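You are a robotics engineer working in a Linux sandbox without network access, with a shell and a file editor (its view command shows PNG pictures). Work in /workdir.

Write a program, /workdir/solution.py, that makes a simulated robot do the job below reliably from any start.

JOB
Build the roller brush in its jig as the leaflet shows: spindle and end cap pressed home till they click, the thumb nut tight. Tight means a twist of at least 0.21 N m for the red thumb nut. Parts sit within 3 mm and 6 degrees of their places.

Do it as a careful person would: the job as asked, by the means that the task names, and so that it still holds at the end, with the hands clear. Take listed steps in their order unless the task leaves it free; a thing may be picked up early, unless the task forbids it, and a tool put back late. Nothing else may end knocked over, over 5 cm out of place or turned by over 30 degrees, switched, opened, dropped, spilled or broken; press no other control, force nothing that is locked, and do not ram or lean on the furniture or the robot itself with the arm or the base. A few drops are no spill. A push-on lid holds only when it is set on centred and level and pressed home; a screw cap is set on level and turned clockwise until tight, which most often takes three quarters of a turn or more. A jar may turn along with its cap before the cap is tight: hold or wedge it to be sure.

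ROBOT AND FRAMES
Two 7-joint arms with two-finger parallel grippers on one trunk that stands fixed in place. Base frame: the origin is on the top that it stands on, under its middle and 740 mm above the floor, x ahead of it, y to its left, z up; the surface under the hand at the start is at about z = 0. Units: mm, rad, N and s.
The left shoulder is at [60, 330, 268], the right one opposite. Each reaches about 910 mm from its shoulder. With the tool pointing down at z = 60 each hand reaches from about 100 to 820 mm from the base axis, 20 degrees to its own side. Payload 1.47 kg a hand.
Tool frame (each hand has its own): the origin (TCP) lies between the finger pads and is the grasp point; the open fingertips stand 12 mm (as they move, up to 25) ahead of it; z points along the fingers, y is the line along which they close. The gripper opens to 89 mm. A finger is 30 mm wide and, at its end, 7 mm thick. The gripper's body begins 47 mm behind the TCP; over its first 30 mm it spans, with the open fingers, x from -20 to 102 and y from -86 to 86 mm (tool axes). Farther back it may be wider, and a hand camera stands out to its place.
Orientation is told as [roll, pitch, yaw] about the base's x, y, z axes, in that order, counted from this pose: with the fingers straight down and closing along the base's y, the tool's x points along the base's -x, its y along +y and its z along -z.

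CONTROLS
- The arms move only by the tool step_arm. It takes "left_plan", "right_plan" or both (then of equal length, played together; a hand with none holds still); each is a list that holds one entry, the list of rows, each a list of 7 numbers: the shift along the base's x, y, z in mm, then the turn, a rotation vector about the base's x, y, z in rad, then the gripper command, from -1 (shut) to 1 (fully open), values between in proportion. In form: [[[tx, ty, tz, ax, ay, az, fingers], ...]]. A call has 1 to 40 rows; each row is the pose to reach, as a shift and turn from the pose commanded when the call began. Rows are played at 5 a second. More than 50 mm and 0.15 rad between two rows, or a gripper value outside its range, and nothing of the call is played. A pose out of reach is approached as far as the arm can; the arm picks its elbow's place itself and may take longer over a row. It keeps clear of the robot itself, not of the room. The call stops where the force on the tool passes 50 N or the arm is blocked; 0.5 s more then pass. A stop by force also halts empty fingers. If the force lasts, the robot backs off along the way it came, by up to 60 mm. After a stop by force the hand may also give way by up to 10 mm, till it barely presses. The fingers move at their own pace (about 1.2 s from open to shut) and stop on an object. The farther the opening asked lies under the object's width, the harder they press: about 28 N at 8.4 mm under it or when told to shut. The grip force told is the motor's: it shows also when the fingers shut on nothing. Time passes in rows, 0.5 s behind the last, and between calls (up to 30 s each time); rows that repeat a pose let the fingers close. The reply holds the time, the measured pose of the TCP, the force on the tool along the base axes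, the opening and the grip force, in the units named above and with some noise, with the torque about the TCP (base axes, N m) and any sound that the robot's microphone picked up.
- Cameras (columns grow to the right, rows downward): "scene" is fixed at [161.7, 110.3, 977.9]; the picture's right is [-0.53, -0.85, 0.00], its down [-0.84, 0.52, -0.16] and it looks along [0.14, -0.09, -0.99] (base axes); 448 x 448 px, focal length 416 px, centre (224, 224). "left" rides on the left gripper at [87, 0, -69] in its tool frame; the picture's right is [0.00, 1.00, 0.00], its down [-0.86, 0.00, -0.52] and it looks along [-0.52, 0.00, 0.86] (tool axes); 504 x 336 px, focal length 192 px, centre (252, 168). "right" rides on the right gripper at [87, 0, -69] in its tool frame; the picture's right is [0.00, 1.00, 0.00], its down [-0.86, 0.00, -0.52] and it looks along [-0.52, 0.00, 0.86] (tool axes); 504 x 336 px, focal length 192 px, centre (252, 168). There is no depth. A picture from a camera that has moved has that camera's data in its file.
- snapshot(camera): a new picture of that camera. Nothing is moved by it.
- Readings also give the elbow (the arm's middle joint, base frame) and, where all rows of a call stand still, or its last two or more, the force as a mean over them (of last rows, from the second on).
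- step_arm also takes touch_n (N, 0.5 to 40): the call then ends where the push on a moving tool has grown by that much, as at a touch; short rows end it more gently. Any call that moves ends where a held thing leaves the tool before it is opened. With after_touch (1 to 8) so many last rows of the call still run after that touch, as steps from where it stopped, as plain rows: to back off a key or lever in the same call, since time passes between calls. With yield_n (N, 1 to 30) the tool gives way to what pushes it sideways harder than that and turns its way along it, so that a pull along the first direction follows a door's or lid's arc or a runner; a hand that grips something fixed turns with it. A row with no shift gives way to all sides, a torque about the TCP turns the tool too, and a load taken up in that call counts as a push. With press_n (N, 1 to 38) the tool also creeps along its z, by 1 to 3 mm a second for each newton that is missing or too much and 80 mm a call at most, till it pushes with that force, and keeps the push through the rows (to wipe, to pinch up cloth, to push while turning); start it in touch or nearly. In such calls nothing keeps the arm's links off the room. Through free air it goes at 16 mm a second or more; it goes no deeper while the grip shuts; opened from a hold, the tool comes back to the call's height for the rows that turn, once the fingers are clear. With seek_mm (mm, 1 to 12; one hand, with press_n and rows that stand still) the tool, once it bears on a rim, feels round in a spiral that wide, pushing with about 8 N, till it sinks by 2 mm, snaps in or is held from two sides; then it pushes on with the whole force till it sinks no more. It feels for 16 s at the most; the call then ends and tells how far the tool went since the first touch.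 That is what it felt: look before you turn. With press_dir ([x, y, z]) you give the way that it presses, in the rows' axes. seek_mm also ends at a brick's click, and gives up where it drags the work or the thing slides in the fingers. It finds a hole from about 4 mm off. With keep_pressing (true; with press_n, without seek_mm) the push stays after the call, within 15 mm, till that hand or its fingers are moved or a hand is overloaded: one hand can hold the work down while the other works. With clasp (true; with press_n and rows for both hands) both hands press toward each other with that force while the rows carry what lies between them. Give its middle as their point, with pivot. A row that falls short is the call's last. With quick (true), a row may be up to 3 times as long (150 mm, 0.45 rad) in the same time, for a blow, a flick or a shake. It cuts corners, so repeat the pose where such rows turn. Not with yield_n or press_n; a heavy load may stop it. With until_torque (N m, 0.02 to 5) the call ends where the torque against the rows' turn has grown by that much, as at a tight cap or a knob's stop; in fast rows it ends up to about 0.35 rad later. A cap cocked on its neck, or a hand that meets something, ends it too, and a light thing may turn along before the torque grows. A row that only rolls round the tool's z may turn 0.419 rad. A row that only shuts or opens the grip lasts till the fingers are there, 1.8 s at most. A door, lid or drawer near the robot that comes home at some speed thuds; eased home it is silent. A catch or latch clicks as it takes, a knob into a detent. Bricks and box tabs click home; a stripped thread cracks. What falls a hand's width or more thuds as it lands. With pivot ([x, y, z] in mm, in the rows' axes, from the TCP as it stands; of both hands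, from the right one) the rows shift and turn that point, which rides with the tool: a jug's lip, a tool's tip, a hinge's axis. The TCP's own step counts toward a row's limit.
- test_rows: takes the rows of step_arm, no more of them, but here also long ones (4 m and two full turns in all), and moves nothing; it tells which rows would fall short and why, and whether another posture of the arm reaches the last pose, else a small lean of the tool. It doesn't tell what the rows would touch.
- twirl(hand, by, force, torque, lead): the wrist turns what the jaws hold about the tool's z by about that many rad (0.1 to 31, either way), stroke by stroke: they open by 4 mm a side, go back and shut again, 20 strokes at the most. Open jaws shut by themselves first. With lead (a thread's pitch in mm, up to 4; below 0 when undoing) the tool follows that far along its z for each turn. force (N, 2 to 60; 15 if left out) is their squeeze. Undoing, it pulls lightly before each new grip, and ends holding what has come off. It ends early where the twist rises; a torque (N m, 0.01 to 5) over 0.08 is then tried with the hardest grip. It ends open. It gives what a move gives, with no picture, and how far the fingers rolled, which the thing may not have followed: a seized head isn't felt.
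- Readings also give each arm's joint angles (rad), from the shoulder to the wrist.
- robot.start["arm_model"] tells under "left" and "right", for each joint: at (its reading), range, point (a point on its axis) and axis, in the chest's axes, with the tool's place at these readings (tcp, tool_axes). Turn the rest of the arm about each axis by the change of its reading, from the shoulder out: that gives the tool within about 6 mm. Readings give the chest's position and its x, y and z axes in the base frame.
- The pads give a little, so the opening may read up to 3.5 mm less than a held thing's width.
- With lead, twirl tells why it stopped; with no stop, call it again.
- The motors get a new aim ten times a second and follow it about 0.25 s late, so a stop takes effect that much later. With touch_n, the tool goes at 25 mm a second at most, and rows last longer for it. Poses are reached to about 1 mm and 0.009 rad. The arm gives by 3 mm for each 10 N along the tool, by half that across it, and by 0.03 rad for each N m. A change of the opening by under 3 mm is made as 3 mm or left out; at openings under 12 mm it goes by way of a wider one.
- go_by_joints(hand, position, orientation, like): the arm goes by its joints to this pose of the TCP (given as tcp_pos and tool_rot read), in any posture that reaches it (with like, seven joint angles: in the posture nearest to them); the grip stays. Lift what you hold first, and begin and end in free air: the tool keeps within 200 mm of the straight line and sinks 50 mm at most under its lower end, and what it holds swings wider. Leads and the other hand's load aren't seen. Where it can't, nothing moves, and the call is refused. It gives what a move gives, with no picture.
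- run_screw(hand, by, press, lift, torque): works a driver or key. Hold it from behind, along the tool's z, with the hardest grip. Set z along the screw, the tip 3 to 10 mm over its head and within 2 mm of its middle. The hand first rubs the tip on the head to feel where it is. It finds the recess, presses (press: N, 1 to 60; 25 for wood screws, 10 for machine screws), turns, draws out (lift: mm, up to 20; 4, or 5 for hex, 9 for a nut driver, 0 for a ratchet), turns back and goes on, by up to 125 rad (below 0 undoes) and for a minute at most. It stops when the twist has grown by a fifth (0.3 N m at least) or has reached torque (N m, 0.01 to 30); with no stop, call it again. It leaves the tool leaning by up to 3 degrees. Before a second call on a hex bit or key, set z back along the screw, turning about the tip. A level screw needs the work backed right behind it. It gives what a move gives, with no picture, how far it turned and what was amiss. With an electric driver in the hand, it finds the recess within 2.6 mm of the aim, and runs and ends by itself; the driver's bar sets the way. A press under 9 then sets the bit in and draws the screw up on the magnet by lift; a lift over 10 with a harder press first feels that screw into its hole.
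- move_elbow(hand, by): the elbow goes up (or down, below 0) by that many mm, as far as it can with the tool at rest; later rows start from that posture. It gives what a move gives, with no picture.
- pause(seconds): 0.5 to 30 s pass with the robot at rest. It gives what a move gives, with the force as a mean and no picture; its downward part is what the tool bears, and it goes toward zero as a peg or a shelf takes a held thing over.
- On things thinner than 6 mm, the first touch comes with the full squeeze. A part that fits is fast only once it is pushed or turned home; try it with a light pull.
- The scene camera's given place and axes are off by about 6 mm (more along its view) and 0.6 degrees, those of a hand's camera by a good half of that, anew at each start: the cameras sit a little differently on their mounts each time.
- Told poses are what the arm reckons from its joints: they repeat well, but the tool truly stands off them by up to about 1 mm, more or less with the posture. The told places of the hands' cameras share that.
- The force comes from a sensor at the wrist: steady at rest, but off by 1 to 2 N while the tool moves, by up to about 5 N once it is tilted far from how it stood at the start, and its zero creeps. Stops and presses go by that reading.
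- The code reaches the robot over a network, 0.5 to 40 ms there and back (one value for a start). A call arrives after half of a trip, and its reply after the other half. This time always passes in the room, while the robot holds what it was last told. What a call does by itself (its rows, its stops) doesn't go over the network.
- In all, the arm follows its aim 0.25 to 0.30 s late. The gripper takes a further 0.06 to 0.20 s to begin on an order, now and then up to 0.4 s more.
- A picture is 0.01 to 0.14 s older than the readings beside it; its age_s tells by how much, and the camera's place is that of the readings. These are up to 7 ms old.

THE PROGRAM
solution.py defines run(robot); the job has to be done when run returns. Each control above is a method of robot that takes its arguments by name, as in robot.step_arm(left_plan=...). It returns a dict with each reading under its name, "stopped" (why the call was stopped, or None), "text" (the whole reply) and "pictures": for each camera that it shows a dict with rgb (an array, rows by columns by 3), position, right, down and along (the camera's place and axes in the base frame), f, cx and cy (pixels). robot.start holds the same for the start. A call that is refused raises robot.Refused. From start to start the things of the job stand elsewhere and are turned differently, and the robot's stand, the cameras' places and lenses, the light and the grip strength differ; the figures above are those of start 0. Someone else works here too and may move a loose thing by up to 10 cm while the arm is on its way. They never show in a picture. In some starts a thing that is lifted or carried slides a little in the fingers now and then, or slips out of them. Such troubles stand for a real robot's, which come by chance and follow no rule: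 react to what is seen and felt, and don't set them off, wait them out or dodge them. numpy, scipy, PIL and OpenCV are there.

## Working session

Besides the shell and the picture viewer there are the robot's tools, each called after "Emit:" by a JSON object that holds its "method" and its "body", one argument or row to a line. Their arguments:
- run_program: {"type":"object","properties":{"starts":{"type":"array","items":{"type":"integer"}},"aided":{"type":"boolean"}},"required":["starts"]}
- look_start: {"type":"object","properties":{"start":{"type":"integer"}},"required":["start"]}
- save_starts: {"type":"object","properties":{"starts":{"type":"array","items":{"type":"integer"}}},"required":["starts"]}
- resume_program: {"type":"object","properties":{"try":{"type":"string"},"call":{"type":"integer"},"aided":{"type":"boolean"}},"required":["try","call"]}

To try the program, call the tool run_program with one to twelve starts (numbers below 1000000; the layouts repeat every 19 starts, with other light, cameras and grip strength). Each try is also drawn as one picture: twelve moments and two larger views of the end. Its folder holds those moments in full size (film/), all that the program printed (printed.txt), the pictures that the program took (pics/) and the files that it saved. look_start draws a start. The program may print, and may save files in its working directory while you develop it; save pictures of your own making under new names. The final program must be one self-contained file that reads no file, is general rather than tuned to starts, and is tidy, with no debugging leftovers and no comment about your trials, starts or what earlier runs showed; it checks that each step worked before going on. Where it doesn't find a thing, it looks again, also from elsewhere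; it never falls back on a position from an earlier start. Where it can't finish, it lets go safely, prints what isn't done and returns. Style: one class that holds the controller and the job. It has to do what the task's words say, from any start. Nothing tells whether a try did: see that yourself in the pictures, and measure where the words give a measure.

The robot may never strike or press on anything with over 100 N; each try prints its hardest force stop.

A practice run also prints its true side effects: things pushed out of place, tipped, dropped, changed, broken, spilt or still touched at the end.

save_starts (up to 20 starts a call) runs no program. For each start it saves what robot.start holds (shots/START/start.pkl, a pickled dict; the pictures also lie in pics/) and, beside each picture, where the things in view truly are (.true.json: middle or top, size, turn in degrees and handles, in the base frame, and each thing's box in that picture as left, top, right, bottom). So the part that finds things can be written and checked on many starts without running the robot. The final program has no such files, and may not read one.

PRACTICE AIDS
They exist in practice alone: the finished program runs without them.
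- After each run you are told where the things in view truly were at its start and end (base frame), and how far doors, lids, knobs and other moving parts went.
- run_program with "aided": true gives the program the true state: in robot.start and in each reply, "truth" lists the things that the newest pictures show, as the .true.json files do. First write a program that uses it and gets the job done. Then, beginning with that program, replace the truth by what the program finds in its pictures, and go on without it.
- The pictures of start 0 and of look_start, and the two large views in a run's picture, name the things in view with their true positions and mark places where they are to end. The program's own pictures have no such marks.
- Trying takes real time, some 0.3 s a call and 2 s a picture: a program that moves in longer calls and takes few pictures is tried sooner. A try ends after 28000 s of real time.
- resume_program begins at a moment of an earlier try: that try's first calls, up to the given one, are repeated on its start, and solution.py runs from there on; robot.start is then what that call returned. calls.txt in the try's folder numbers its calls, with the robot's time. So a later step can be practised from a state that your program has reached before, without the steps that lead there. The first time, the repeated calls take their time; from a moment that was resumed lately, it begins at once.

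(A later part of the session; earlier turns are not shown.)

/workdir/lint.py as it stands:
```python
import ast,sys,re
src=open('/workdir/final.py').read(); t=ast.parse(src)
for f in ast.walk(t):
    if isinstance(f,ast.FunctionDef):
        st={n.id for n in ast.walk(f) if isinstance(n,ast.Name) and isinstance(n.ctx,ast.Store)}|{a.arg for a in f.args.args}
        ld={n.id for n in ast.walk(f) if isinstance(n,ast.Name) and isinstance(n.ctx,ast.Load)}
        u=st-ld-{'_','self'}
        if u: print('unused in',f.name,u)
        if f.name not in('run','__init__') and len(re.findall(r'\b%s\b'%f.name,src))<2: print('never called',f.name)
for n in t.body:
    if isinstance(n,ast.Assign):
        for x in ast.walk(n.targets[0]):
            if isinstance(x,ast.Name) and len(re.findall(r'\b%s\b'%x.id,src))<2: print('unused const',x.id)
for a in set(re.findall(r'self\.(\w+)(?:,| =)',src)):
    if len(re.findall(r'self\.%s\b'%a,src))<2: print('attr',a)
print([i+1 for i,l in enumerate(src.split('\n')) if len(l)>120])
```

View /workdir/v/a.png

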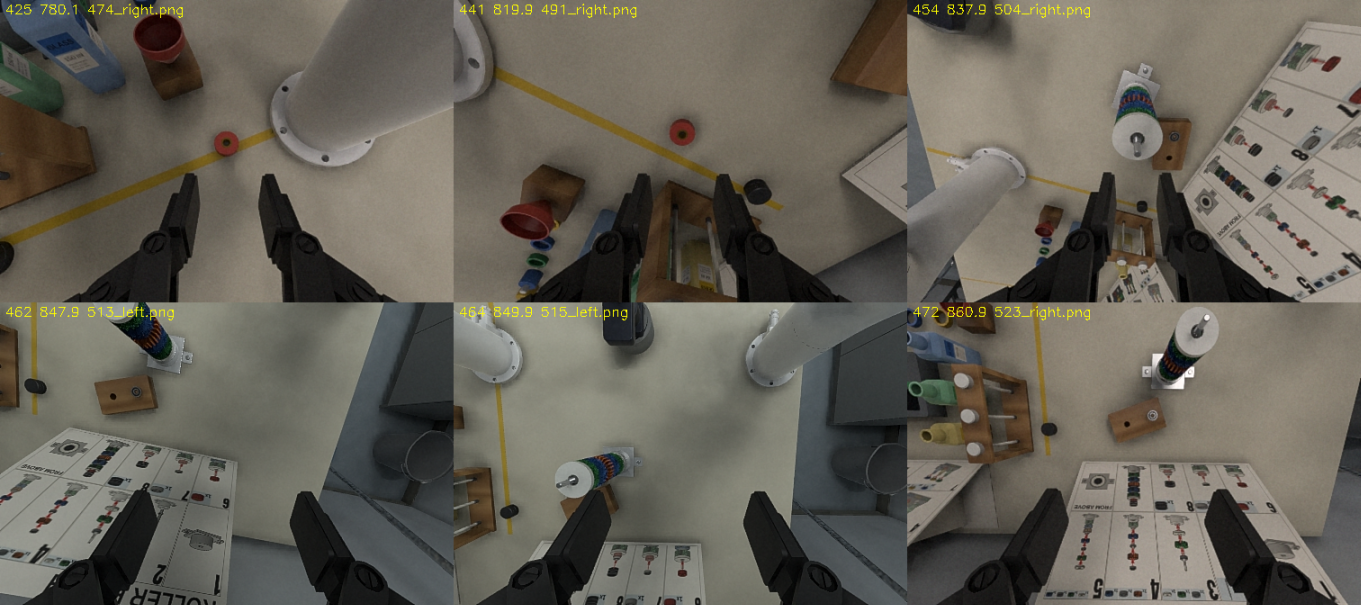

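Emit:
{"method": "run_program", "body": {
  "starts": [230,231,232,233,234,235,236,237,238,239]
}}

```text
start 230: the program ran to its end; ended at 981 s after 453 calls; force stops 0; side effects: none; picture: runs/071_start230/film.png
truly, at the start (base frame, mm): guard disc middle [263.0, 64.0, 4.0], turned -144.0 degrees; green bristle ring middle [321.0, 282.0, 10.0], turned 74.0 degrees; brush spacer middle [290.0, -90.0, 5.0], turned 62.0 degrees; blue bristle ring middle [326.0, 168.0, 10.0], turned 40.0 degrees; brush spacer middle [168.0, -21.0, 5.0], turned 152.0 degrees; orange fin ring middle [417.0, 168.0, 10.0], turned 68.0 degrees; brush spacer middle [287.0, -277.0, 5.0], turned 132.0 degrees; brush spacer middle [356.0, -123.0, 5.0], turned -136.0 degrees; green bristle ring middle [446.0, 274.0, 10.0], turned 74.0 degrees; guard disc middle [483.0, 12.0, 4.0], turned 72.0 degrees; ball bearing middle [430.0, -178.0, 40.0], turned -90.0 degrees; brush spindle middle [430.0, -238.0, 112.0], turned -90.0 degrees; red thumb nut middle [463.0, -63.0, 6.0], turned -54.0 degrees; black end cap middle [258.0, -187.0, 10.0], turned -27.0 degrees; dip tube middle [408.0, -350.0, 71.0], turned -90.0 degrees; dip tube middle [465.0, -350.0, 71.0], turned -90.0 degrees
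truly, at the end (base frame, mm): guard disc middle [360.0, 10.0, 39.0], turned -156.0 degrees; green bristle ring middle [360.0, 10.0, 53.0], turned 90.0 degrees; brush spacer middle [360.0, 11.0, 68.0], turned 52.0 degrees; blue bristle ring middle [360.0, 10.0, 83.0], turned 29.0 degrees; brush spacer middle [360.0, 10.0, 128.0], turned 152.0 degrees; orange fin ring middle [360.0, 10.0, 113.0], turned 90.0 degrees; brush spacer middle [360.0, 10.0, 158.0], turned 146.0 degrees; blue bristle ring middle [360.0, 10.0, 143.0], turned -91.0 degrees; brush spacer middle [360.0, 10.0, 98.0], turned -137.0 degrees; green bristle ring middle [360.0, 10.0, 173.0], turned 90.0 degrees; guard disc middle [360.0, 10.0, 187.0], turned 72.0 degrees; ball bearing middle [360.0, 10.0, 206.0], turned -90.0 degrees; brush spindle middle [360.0, 10.0, 114.0], turned -90.0 degrees; red thumb nut middle [360.0, 10.0, 197.0], turned -74.0 degrees; black end cap middle [360.0, 10.0, 215.0], turned -27.0 degrees; dip tube middle [408.0, -350.0, 71.0], turned -90.0 degrees
The brush is built.

start 231: the program ran to its end; ended at 1057 s after 506 calls; force stops 0; side effects: none; picture: runs/071_start231/film.png
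truly, at the start (base frame, mm): guard disc middle [107.0, 189.0, 4.0], turned 105.0 degrees; green bristle ring middle [247.0, 484.0, 10.0], turned -125.0 degrees; brush spacer middle [220.0, 25.0, 5.0], turned 15.0 degrees; blue bristle ring middle [421.0, 303.0, 10.0], turned 52.0 degrees; brush spacer middle [438.0, 135.0, 5.0], turned -152.0 degrees; orange fin ring middle [514.0, 315.0, 10.0], turned 17.0 degrees; brush spacer middle [419.0, 193.0, 5.0], turned 153.0 degrees; blue bristle ring middle [513.0, 181.0, 10.0], turned -137.0 degrees; brush spacer middle [335.0, 315.0, 5.0], turned -166.0 degrees; green bristle ring middle [329.0, 443.0, 10.0], turned -98.0 degrees; guard disc middle [517.0, 73.0, 4.0], turned 87.0 degrees; ball bearing middle [455.0, -16.0, 40.0], turned -79.0 degrees; brush spindle middle [466.0, -75.0, 112.0], turned -79.0 degrees; red thumb nut middle [340.0, -54.0, 6.0], turned 121.0 degrees; black end cap middle [282.0, 57.0, 10.0], turned 1.0 degrees; spindle block middle [462.0, -50.0, 21.0], turned -79.0 degrees
truly, at the end (base frame, mm): guard disc middle [360.0, 160.0, 187.0], turned 122.0 degrees; green bristle ring middle [360.0, 160.0, 173.0], turned -150.0 degrees; brush spacer middle [360.0, 160.0, 158.0], turned 39.0 degrees; blue bristle ring middle [360.0, 160.0, 143.0], turned 29.0 degrees; brush spacer middle [360.0, 160.0, 68.0], turned 176.0 degrees; orange fin ring middle [360.0, 160.0, 113.0], turned 30.0 degrees; brush spacer middle [360.0, 160.0, 98.0], turned -133.0 degrees; blue bristle ring middle [360.0, 160.0, 83.0], turned -89.0 degrees; brush spacer middle [360.0, 160.0, 128.0], turned -163.0 degrees; green bristle ring middle [360.0, 160.0, 53.0], turned -90.0 degrees; guard disc middle [360.0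, 160.0, 39.0], turned -33.0 degrees; red thumb nut middle [360.0, 160.0, 197.0], turned 65.0 degrees; black end cap middle [360.0, 160.0, 215.0], turned 2.0 degrees; blue neck ring middle [255.0, -404.0, 5.0], turned -90.0 degrees; blue bottle middle [340.0, -290.0, 61.0], turned -90.0 degrees; green bottle middle [420.0, -290.0, 61.0], turned -90.0 degrees
The brush is built.

start 232: the program ran to its end; ended at 1263 s after 564 calls; force stops 0; side effects: none; picture: runs/071_start232/film.png
truly, at the start (base frame, mm): guard disc middle [391.0, 324.0, 4.0], turned -33.0 degrees; green bristle ring middle [61.0, 76.0, 10.0], turned 180.0 degrees; brush spacer middle [154.0, 193.0, 5.0], turned -177.0 degrees; blue bristle ring middle [201.0, 483.0, 10.0], turned 49.0 degrees; brush spacer middle [210.0, 291.0, 5.0], turned -19.0 degrees; orange fin ring middle [480.0, 431.0, 10.0], turned -157.0 degrees; brush spacer middle [79.0, 170.0, 5.0], turned 149.0 degrees; blue bristle ring middle [172.0, 87.0, 10.0], turned 93.0 degrees; brush spacer middle [132.0, 0.0, 5.0], turned -4.0 degrees; green bristle ring middle [217.0, 392.0, 10.0], turned -31.0 degrees; guard disc middle [343.0, 74.0, 4.0], turned -11.0 degrees; ball bearing middle [323.0, -23.0, 40.0], turned -93.0 degrees; brush spindle middle [320.0, -83.0, 112.0], turned -93.0 degrees; red thumb nut middle [371.0, 199.0, 6.0], turned 30.0 degrees; black end cap middle [314.0, 159.0, 10.0], turned -91.0 degrees; dip tube middle [422.0, -200.0, 71.0], turned -90.0 degrees
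truly, at the end (base frame, mm): guard disc middle [260.0, 160.0, 187.0], turned -32.0 degrees; green bristle ring middle [260.0, 160.0, 53.0], turned 90.0 degrees; blue bristle ring middle [260.0, 160.0, 143.0], turned 30.0 degrees; orange fin ring middle [260.0, 160.0, 113.0], turned -150.0 degrees; blue bristle ring middle [260.0, 160.0, 83.0], turned 90.0 degrees; green bristle ring middle [260.0, 160.0, 173.0], turned -91.0 degrees; guard disc middle [260.0, 160.0, 39.0], turned -33.0 degrees; ball bearing middle [260.0, 160.0, 206.0], turned -90.0 degrees; brush spindle middle [260.0, 160.0, 114.0], turned -90.0 degrees; red thumb nut middle [260.0, 160.0, 197.0], turned 3.0 degrees; black end cap middle [260.0, 160.0, 215.0], turned -57.0 degrees; sprayer leaflet middle [569.0, -500.0, 133.0], turned -90.0 degrees; green bottle middle [320.0, -290.0, 61.0], turned -90.0 degrees; yellow bottle middle [400.0, -290.0, 61.0], turned -90.0 degrees; blue bottle middle [240.0, -290.0, 61.0], turned -90.0 degrees; dip tube middle [308.0, -200.0, 71.0], turned -90.0 degrees
The brush is built.

start 233: the program ran to its end; ended at 1155 s after 532 calls; force stops 0; side effects: none; picture: runs/071_start233/film.png
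truly, at the start (base frame, mm): guard disc middle [421.0, 442.0, 4.0], turned 151.0 degrees; green bristle ring middle [304.0, 458.0, 10.0], turned -169.0 degrees; brush spacer middle [322.0, 71.0, 5.0], turned 97.0 degrees; blue bristle ring middle [99.0, 167.0, 10.0], turned 12.0 degrees; brush spacer middle [296.0, -11.0, 5.0], turned 178.0 degrees; orange fin ring middle [346.0, 188.0, 10.0], turned 22.0 degrees; brush spacer middle [342.0, 284.0, 5.0], turned -118.0 degrees; blue bristle ring middle [206.0, 256.0, 10.0], turned -122.0 degrees; brush spacer middle [118.0, -37.0, 5.0], turned 70.0 degrees; green bristle ring middle [231.0, 24.0, 10.0], turned 81.0 degrees; guard disc middle [164.0, 417.0, 4.0], turned 45.0 degrees; ball bearing middle [370.0, -5.0, 40.0], turned -90.0 degrees; brush spindle middle [370.0, -65.0, 112.0], turned -90.0 degrees; red thumb nut middle [119.0, 58.0, 6.0], turned 120.0 degrees; black end cap middle [164.0, -189.0, 10.0], turned 121.0 degrees; sprayer leaflet middle [569.0, -500.0, 133.0], turned -90.0 degrees
truly, at the end (base frame, mm): guard disc middle [260.0, 160.0, 187.0], turned 151.0 degrees; green bristle ring middle [260.0, 160.0, 173.0], turned -150.0 degrees; brush spacer middle [260.0, 160.0, 68.0], turned 91.0 degrees; blue bristle ring middle [260.0, 160.0, 83.0], turned 30.0 degrees; brush spacer middle [260.0, 160.0, 128.0], turned -178.0 degrees; orange fin ring middle [260.0, 160.0, 113.0], turned 30.0 degrees; brush spacer middle [260.0, 160.0, 98.0], turned -120.0 degrees; blue bristle ring middle [260.0, 160.0, 143.0], turned -150.0 degrees; brush spacer middle [260.0, 160.0, 158.0], turned 25.0 degrees; green bristle ring middle [260.0, 160.0, 53.0], turned 89.0 degrees; guard disc middle [261.0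, 160.0, 39.0], turned 63.0 degrees; red thumb nut middle [260.0, 160.0, 197.0], turned 96.0 degrees; black end cap middle [260.0, 160.0, 215.0], turned 154.0 degrees; sprayer leaflet middle [569.0, -500.0, 133.0], turned -90.0 degrees; yellow bottle middle [400.0, -290.0, 61.0], turned -90.0 degrees; dip tube middle [308.0, -200.0, 71.0], turned -90.0 degrees
The brush is built.

start 234: the program ran to its end; ended at 965 s after 441 calls; force stops 0; side effects: none; picture: runs/071_start234/film.png
truly, at the start (base frame, mm): guard disc middle [453.0, 391.0, 4.0], turned -74.0 degrees; green bristle ring middle [317.0, -4.0, 10.0], turned -34.0 degrees; brush spacer middle [416.0, 58.0, 5.0], turned 162.0 degrees; blue bristle ring middle [331.0, 327.0, 10.0], turned -3.0 degrees; brush spacer middle [335.0, -111.0, 5.0], turned -5.0 degrees; orange fin ring middle [253.0, 344.0, 10.0], turned -83.0 degrees; brush spacer middle [251.0, -194.0, 5.0], turned 163.0 degrees; blue bristle ring middle [334.0, 243.0, 10.0], turned 4.0 degrees; green bristle ring middle [426.0, 287.0, 10.0], turned -34.0 degrees; guard disc middle [429.0, 154.0, 4.0], turned 54.0 degrees; ball bearing middle [478.0, -57.0, 40.0], turned -90.0 degrees; brush spindle middle [478.0, -117.0, 112.0], turned -90.0 degrees; red thumb nut middle [396.0, -47.0, 6.0], turned 85.0 degrees; black end cap middle [484.0, 78.0, 10.0], turned 34.0 degrees; roller brush leaflet middle [645.0, 78.0, 133.0], turned -87.0 degrees; spindle block middle [478.0, -92.0, 21.0], turned -90.0 degrees
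truly, at the end (base frame, mm): guard disc middle [360.0, 110.0, 187.0], turned -74.0 degrees; green bristle ring middle [360.0, 110.0, 53.0], turned -30.0 degrees; brush spacer middle [360.0, 110.0, 68.0], turned 141.0 degrees; blue bristle ring middle [360.0, 110.0, 143.0], turned -31.0 degrees; brush spacer middle [360.0, 110.0, 98.0], turned 1.0 degrees; orange fin ring middle [360.0, 110.0, 113.0], turned 29.0 degrees; brush spacer middle [360.0, 110.0, 158.0], turned -174.0 degrees; blue bristle ring middle [360.0, 110.0, 83.0], turned 30.0 degrees; brush spacer middle [360.0, 110.0, 128.0], turned -121.0 degrees; green bristle ring middle [360.0, 110.0, 173.0], turned -31.0 degrees; guard disc middle [360.0, 110.0, 39.0], turned 62.0 degrees; red thumb nut middle [360.0, 110.0, 197.0], turned 46.0 degrees; black end cap middle [360.0, 110.0, 215.0], turned 37.0 degrees; blue bottle middle [340.0, -340.0, 61.0], turned -90.0 degrees; green bottle middle [420.0, -340.0, 61.0], turned -90.0 degrees; blue neck ring middle [255.0, -454.0, 5.0], turned -90.0 degrees
The brush is built.

start 235: the program ran to its end; ended at 1070 s after 484 calls; force stops 0; side effects: none; picture: runs/071_start235/film.png
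truly, at the start (base frame, mm): guard disc middle [347.0, 385.0, 4.0], turned -115.0 degrees; green bristle ring middle [201.0, 36.0, 10.0], turned -105.0 degrees; brush spacer middle [164.0, 281.0, 5.0], turned -104.0 degrees; blue bristle ring middle [482.0, 445.0, 10.0], turned -55.0 degrees; brush spacer middle [417.0, -13.0, 5.0], turned 45.0 degrees; orange fin ring middle [392.0, 160.0, 10.0], turned -30.0 degrees; brush spacer middle [223.0, 151.0, 5.0], turned -68.0 degrees; blue bristle ring middle [255.0, 226.0, 10.0], turned 172.0 degrees; brush spacer middle [142.0, 193.0, 5.0], turned 145.0 degrees; green bristle ring middle [254.0, 309.0, 10.0], turned -109.0 degrees; guard disc middle [316.0, -10.0, 4.0], turned 116.0 degrees; ball bearing middle [409.0, -81.0, 40.0], turned -85.0 degrees; brush spindle middle [414.0, -141.0, 112.0], turned -85.0 degrees; black end cap middle [533.0, -158.0, 10.0], turned 54.0 degrees; roller brush leaflet middle [598.0, 114.0, 133.0], turned -88.0 degrees; spindle block middle [412.0, -116.0, 21.0], turned -85.0 degrees
truly, at the end (base frame, mm): guard disc middle [310.0, 110.0, 187.0], turned -117.0 degrees; green bristle ring middle [310.0, 110.0, 53.0], turned -90.0 degrees; brush spacer middle [310.0, 110.0, 158.0], turned 167.0 degrees; blue bristle ring middle [310.0, 110.0, 143.0], turned -31.0 degrees; brush spacer middle [310.0, 110.0, 98.0], turned 50.0 degrees; orange fin ring middle [310.0, 110.0, 113.0], turned -30.0 degrees; brush spacer middle [310.0, 110.0, 68.0], turned -65.0 degrees; blue bristle ring middle [310.0, 110.0, 83.0], turned 150.0 degrees; brush spacer middle [310.0, 110.0, 128.0], turned -164.0 degrees; green bristle ring middle [310.0, 110.0, 173.0], turned -91.0 degrees; guard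 disc middle [310.0, 110.0, 39.0], turned 119.0 degrees; brush spindle middle [310.0, 110.0, 114.0], turned -90.0 degrees; red thumb nut middle [310.0, 110.0, 197.0], turned 55.0 degrees; black end cap middle [310.0, 110.0, 215.0], turned 175.0 degrees; blue bottle middle [290.0, -340.0, 61.0], turned -90.0 degrees; green bottle middle [370.0, -340.0, 61.0], turned -90.0 degrees
The brush is built.

start 236: the program ran to its end; ended at 1161 s after 534 calls; force stops 0; side effects: none; picture: runs/071_start236/film.png
truly, at the start (base frame, mm): guard disc middle [443.0, 387.0, 4.0], turned 178.0 degrees; blue bristle ring middle [253.0, 220.0, 10.0], turned 80.0 degrees; brush spacer middle [381.0, 21.0, 5.0], turned 70.0 degrees; orange fin ring middle [338.0, 95.0, 10.0], turned -90.0 degrees; brush spacer middle [423.0, 169.0, 5.0], turned -32.0 degrees; blue bristle ring middle [125.0, 242.0, 10.0], turned -26.0 degrees; brush spacer middle [237.0, 58.0, 5.0], turned 119.0 degrees; green bristle ring middle [304.0, 351.0, 10.0], turned 87.0 degrees; guard disc middle [499.0, 228.0, 4.0], turned -78.0 degrees; ball bearing middle [480.0, 52.0, 40.0], turned -83.0 degrees; brush spindle middle [488.0, -8.0, 112.0], turned -83.0 degrees; red thumb nut middle [513.0, 127.0, 6.0], turned 54.0 degrees; black end cap middle [420.0, 269.0, 10.0], turned 151.0 degrees; dip tube middle [465.0, -150.0, 71.0], turned -90.0 degrees; dip tube middle [408.0, -150.0, 71.0], turned -90.0 degrees; dip tube middle [522.0, -150.0, 71.0], turned -90.0 degrees
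truly, at the end (base frame, mm): guard disc middle [360.0, 210.0, 187.0], turned 178.0 degrees; green bristle ring middle [360.0, 210.0, 173.0], turned 149.0 degrees; brush spacer middle [360.0, 210.0, 158.0], turned -132.0 degrees; blue bristle ring middle [360.0, 210.0, 83.0], turned 89.0 degrees; brush spacer middle [360.0, 210.0, 98.0], turned 75.0 degrees; orange fin ring middle [360.0, 210.0, 113.0], turned -91.0 degrees; brush spacer middle [360.0, 210.0, 68.0], turned -31.0 degrees; blue bristle ring middle [360.0, 210.0, 143.0], turned -31.0 degrees; brush spacer middle [360.0, 210.0, 128.0], turned 141.0 degrees; green bristle ring middle [360.0, 210.0, 53.0], turned 90.0 degrees; guard disc middle [360.0, 210.0, 39.0], turned -72.0 degrees; red thumb nut middle [360.0, 210.0, 197.0], turned 59.0 degrees; black end cap middle [360.0, 210.0, 215.0], turned 124.0 degrees; blue neck ring middle [255.0, -354.0, 5.0], turned -90.0 degrees; blue bottle middle [340.0, -240.0, 61.0], turned -90.0 degrees; peg board middle [410.0, -695.0, 26.0], turned -90.0 degrees
Setback: the fingers didn't close on the cap.
The brush is built.

start 237: the program ran to its end; ended at 1140 s after 519 calls; force stops 0; side effects: none; picture: runs/071_start237/film.png
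truly, at the start (base frame, mm): guard disc middle [321.0, 521.0, 4.0], turned 153.0 degrees; brush spacer middle [417.0, 79.0, 5.0], turned -146.0 degrees; blue bristle ring middle [197.0, 474.0, 10.0], turned 178.0 degrees; brush spacer middle [32.0, 148.0, 5.0], turned 180.0 degrees; orange fin ring middle [340.0, 434.0, 10.0], turned 173.0 degrees; brush spacer middle [283.0, -126.0, 5.0], turned 152.0 degrees; blue bristle ring middle [342.0, 174.0, 10.0], turned -5.0 degrees; brush spacer middle [150.0, 41.0, 5.0], turned -90.0 degrees; green bristle ring middle [320.0, 276.0, 10.0], turned -150.0 degrees; guard disc middle [202.0, -85.0, 4.0], turned -159.0 degrees; ball bearing middle [370.0, -5.0, 40.0], turned -90.0 degrees; brush spindle middle [370.0, -65.0, 112.0], turned -90.0 degrees; red thumb nut middle [273.0, -24.0, 6.0], turned 134.0 degrees; black end cap middle [212.0, 25.0, 10.0], turned -180.0 degrees; dip tube middle [422.0, -200.0, 71.0], turned -90.0 degrees; sprayer leaflet middle [569.0, -500.0, 133.0], turned -90.0 degrees
truly, at the end (base frame, mm): guard disc middle [260.0, 160.0, 187.0], turned 149.0 degrees; green bristle ring middle [260.0, 160.0, 173.0], turned -91.0 degrees; blue bristle ring middle [260.0, 160.0, 143.0], turned 149.0 degrees; orange fin ring middle [260.0, 160.0, 113.0], turned 150.0 degrees; blue bristle ring middle [260.0, 160.0, 83.0], turned -30.0 degrees; green bristle ring middle [260.0, 160.0, 53.0], turned -150.0 degrees; guard disc middle [260.0, 160.0, 39.0], turned -141.0 degrees; red thumb nut middle [260.0, 160.0, 197.0], turned 81.0 degrees; black end cap middle [260.0, 160.0, 215.0], turned -167.0 degrees; sprayer leaflet middle [569.0, -500.0, 133.0], turned -90.0 degrees; green bottle middle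 [320.0, -290.0, 61.0], turned -90.0 degrees; yellow bottle middle [400.0, -290.0, 61.0], turned -90.0 degrees; blue bottle middle [240.0, -290.0, 61.0], turned -90.0 degrees; dip tube middle [308.0, -200.0, 71.0], turned -90.0 degrees; dip tube middle [365.0, -200.0, 71.0], turned -90.0 degrees; blue neck ring middle [155.0, -404.0, 5.0], turned -90.0 degrees
The brush is built.

start 238: the program ran to its end; ended at 1072 s after 510 calls; force stops 0; side effects: none; picture: runs/071_start238/film.png
truly, at the start (base frame, mm): guard disc middle [425.0, 158.0, 4.0], turned -114.0 degrees; green bristle ring middle [532.0, 319.0, 10.0], turned 170.0 degrees; brush spacer middle [347.0, -120.0, 5.0], turned -153.0 degrees; blue bristle ring middle [202.0, 199.0, 10.0], turned 176.0 degrees; brush spacer middle [292.0, -87.0, 5.0], turned -85.0 degrees; orange fin ring middle [273.0, 349.0, 10.0], turned -102.0 degrees; brush spacer middle [439.0, 76.0, 5.0], turned 62.0 degrees; blue bristle ring middle [336.0, 223.0, 10.0], turned 24.0 degrees; brush spacer middle [224.0, -75.0, 5.0], turned -6.0 degrees; green bristle ring middle [289.0, 6.0, 10.0], turned 170.0 degrees; guard disc middle [284.0, 98.0, 4.0], turned 8.0 degrees; ball bearing middle [503.0, -88.0, 40.0], turned -102.0 degrees; brush spindle middle [490.0, -147.0, 112.0], turned -102.0 degrees; red thumb nut middle [160.0, 48.0, 6.0], turned 107.0 degrees; black end cap middle [329.0, -175.0, 10.0], turned 171.0 degrees; spindle block middle [496.0, -122.0, 21.0], turned -102.0 degrees
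truly, at the end (base frame, mm): guard disc middle [360.0, 10.0, 187.0], turned -115.0 degrees; green bristle ring middle [360.0, 10.0, 173.0], turned 149.0 degrees; brush spacer middle [360.0, 11.0, 128.0], turned -156.0 degrees; blue bristle ring middle [360.0, 10.0, 83.0], turned 149.0 degrees; brush spacer middle [360.0, 10.0, 98.0], turned -100.0 degrees; orange fin ring middle [360.0, 10.0, 113.0], turned -90.0 degrees; brush spacer middle [360.0, 10.0, 68.0], turned 59.0 degrees; blue bristle ring middle [360.0, 10.0, 143.0], turned 29.0 degrees; brush spacer middle [360.0, 11.0, 158.0], turned 3.0 degrees; green bristle ring middle [360.0, 10.0, 53.0], turned 149.0 degrees; guard disc middle [360.0, 10.0, 39.0], turned 6.0 degrees; ball bearing middle [360.0, 10.0, 206.0], turned -87.0 degrees; red thumb nut middle [360.0, 10.0, 197.0], turned 75.0 degrees; black end cap middle [360.0, 10.0, 215.0], turned 170.0 degrees; dip tube middle [408.0, -350.0, 71.0], turned -90.0 degrees; blue bottle middle [340.0, -440.0, 61.0], turned -90.0 degrees
Setback: the left hand didn't get down to the blue.
The brush is built.

start 239: the program ran to its end; ended at 1232 s after 571 calls; force stops 0; side effects: none; picture: runs/071_start239/film.png
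truly, at the start (base frame, mm): guard disc middle [400.0, 60.0, 4.0], turned 79.0 degrees; green bristle ring middle [324.0, 281.0, 10.0], turned 65.0 degrees; brush spacer middle [69.0, -241.0, 5.0], turned -147.0 degrees; blue bristle ring middle [23.0, 183.0, 10.0], turned 2.0 degrees; brush spacer middle [261.0, -142.0, 5.0], turned -36.0 degrees; orange fin ring middle [327.0, 423.0, 10.0], turned -7.0 degrees; brush spacer middle [434.0, -236.0, 5.0], turned -82.0 degrees; blue bristle ring middle [218.0, 109.0, 10.0], turned 123.0 degrees; green bristle ring middle [359.0, 173.0, 10.0], turned 173.0 degrees; guard disc middle [327.0, -63.0, 4.0], turned -24.0 degrees; ball bearing middle [420.0, -105.0, 40.0], turned -90.0 degrees; brush spindle middle [420.0, -165.0, 112.0], turned -90.0 degrees; red thumb nut middle [206.0, -169.0, 6.0], turned -149.0 degrees; black end cap middle [321.0, -189.0, 10.0], turned -84.0 degrees; dip tube middle [415.0, -300.0, 71.0], turned -90.0 degrees; dip tube middle [472.0, -300.0, 71.0], turned -90.0 degrees
truly, at the end (base frame, mm): guard disc middle [310.0, 60.0, 39.0], turned 86.0 degrees; green bristle ring middle [310.0, 60.0, 173.0], turned 89.0 degrees; blue bristle ring middle [310.0, 60.0, 143.0], turned 89.0 degrees; orange fin ring middle [310.0, 60.0, 113.0], turned -30.0 degrees; blue bristle ring middle [310.0, 60.0, 83.0], turned 150.0 degrees; green bristle ring middle [310.0, 61.0, 53.0], turned -150.0 degrees; guard disc middle [310.0, 60.0, 187.0], turned -24.0 degrees; ball bearing middle [310.0, 60.0, 206.0], turned -89.0 degrees; brush spindle middle [310.0, 60.0, 114.0], turned -90.0 degrees; red thumb nut middle [310.0, 60.0, 197.0], turned 172.0 degrees; black end cap middle [310.0, 60.0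, 215.0], turned -84.0 degrees; blue bottle middle [290.0, -390.0, 61.0], turned -90.0 degrees; green bottle middle [370.0, -390.0, 61.0], turned -90.0 degrees; dip tube middle [358.0, -300.0, 71.0], turned -90.0 degrees; dip tube middle [415.0, -300.0, 71.0], turned -90.0 degrees; yellow bottle middle [450.0, -390.0, 61.0], turned -90.0 degrees
Setback: the fingers didn't close on the green.
Setback: the spacer slipped out of the fingers.
The brush is built.
```

```bash
cd /workdir && cmp solution.py final.py && cmp solution.py runs/071_start239/solution.py && cmp solution.py runs/069_start210/solution.py && echo same && python3 lint.py; grep -n "open(\|pickle\|truth\|note\b\|TODO\|trial\|import " solution.py; echo; grep -n "#" solution.py | grep -v "# -----" | cut -c1-150; echo; grep -n "print(" solution.py | cut -c1-140; tail -4 solution.py; for r in 069 070 071; do echo $r; cat runs/${r}_*/printed.txt | sed -E 's/the (disc|green|blue|orange|spacer|nut|cap|bearing)/the X/; s/the (left|right) hand/a hand/' | sort | uniq -c; done
```

```text
same
[]
6:import itertools
7:import math
8:from collections import namedtuple
10:import cv2
11:import numpy as np
12:from scipy import ndimage
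13:from scipy.optimize import least_squares
14:from scipy.spatial.transform import Rotation

17:# bore, sides: inradius and number of sides of the hole (0: round); tips: height of the fingertips
18:# over the underside in a grip; tint, spread, light: colour and brightness against the table top.
34:OBLONG = {"jig": [(38, 38), (12, 59)], "block": [(60, 35)]}  # half sides of their rectangles
35:# Place along the block, height of the underside, and radius and height over that of the steel rim that shows.
37:COLLAR_TOP, HEX_TOP, THREAD_TOP, CAP_SEAT, SPINDLE_TOP = 35, 182, 200, 205, 220  # heights in the jig
39:PALM_CLEAR = 181  # the lowest that the TCP can go on the spindle's axis
40:FOOT_IN = 186  # the TCP gets lower than this only with the held spindle's foot in a hole
47:WRIST = 247  # from the TCP back to the wrist's middle
50:RING_LEAN = -.82  # at this lean the hand's body clears the spindle
51:TILT_LEANS = (-.55, 1.02)  # a right angle apart; at both, the camera and the hand's body clear the table
54:GIVE = np.array([.15, .15, .3])  # how far an upright hand gives for each N
86:        self.holding = None  # name of the part in the active hand
87:        self.fitter = None  # the hand that has left the part in work on the spindle
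89:        self.held = None  # the middle of its underside, in the tool's axes
90:        self.taken_at = None  # the pose in which it was gripped
91:        self.mount = {hand: np.zeros(6) for hand in SIDE}  # each camera's error, in its tool's axes
94:        self.socket = {}  # the jig's socket [x, y, yaw of a flat] as each arm reckons it
96:        self.loose = []  # (name, xy) of the parts on the table
97:        self.mirages = []  # places where a closer look showed no part
98:        self.dropped = set()  # names of the parts that have slipped out of the fingers
99:        self.strayed = False  # whether the bearing is to be sought on the table
100:        self.misses = []  # (hand, pose) of the grasps that went wrong
319:        clear = (row < 185) | ((row < 295) & (abs(column - view["cx"]) < .7 * view["gap"]))  # not the hand itself
357:                if name == "block":  # wood is told by its size alone, as other things may stand close by
606:        # x from, x to, |y| from, |y| to, foremost z: fingers, knuckles, body, camera, wrist
615:        for along in (0, 60, 120, 180):  # the forearm, whose way to the elbow is known less and less well
624:        corner = 15 * np.clip(lean / .52, -1, 1)  # a leaning finger grips with its lower corner
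653:        lifts = (0, 7) if 15 < KINDS[name].height < 25 else (0,)  # a tall part may be gripped higher up
781:        least = .4 if self.pose(hand)[4] < -.1 else .5  # a slanting view shows more of its side than of its top
905:        # The part's middle is held where the fingers' lower corner just clears the table at either lean.
1148:                height = self.stack_top + 3.5  # the fingertips sink in each twirl and must not rub on the disc

1252:                print(f"Setback: {setback}.")
1264:                print(f"Setback: {setback}.")
1266:        print(f"The {name} ring is on the spindle, but not squared to its flats.")
1277:                print(f"Setback: {setback}.")
1287:        print(f"Not done. Still to be fitted: {', '.join(self.todo)}." if self.todo else "The brush is built.")


def run(robot):
    BrushBuilder(robot).build()
069
      1 Setback: a hand didn't get down to the X.
      3 Setback: the X slipped out of the fingers.
      1 Setback: the X sticks.
      3 Setback: the fingers didn't close on the X.
      1 Setback: the play of the X wasn't felt.
     10 The brush is built.
070
      1 Not done. Still to be fitted: nut, bearing, cap.
      1 Setback: a hand didn't get down to the X.
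      5 Setback: no nut is to be seen.
      1 Setback: the X slipped out of the fingers.
      2 Setback: the fingers didn't close on the X.
      9 The brush is built.
071
      1 Setback: a hand didn't get down to the X.
      1 Setback: the X slipped out of the fingers.
      2 Setback: the fingers didn't close on the X.
     10 The brush is built.
```

View /workdir/runs/071_start239/film.png

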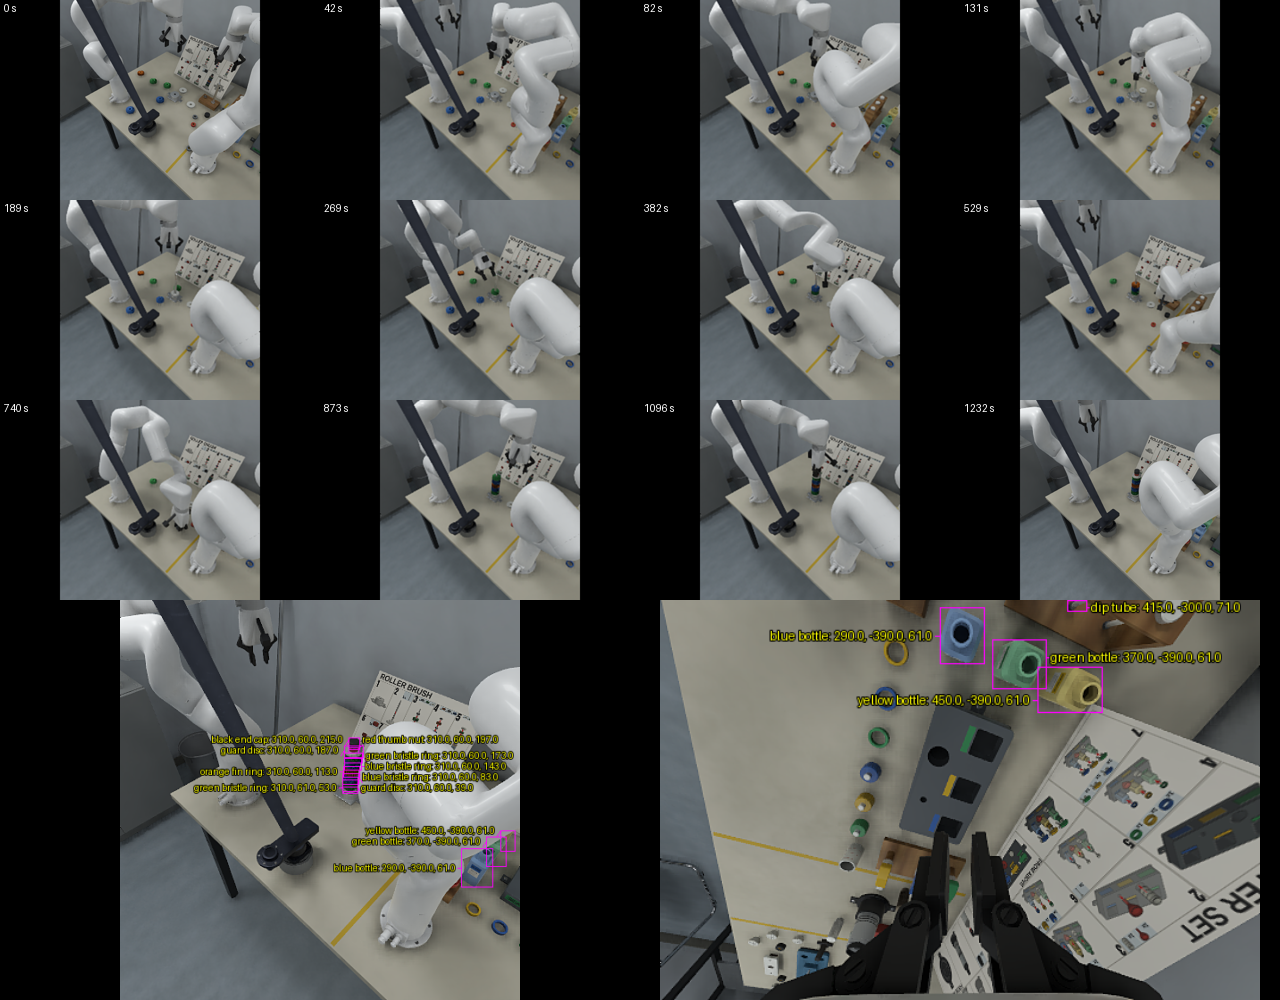

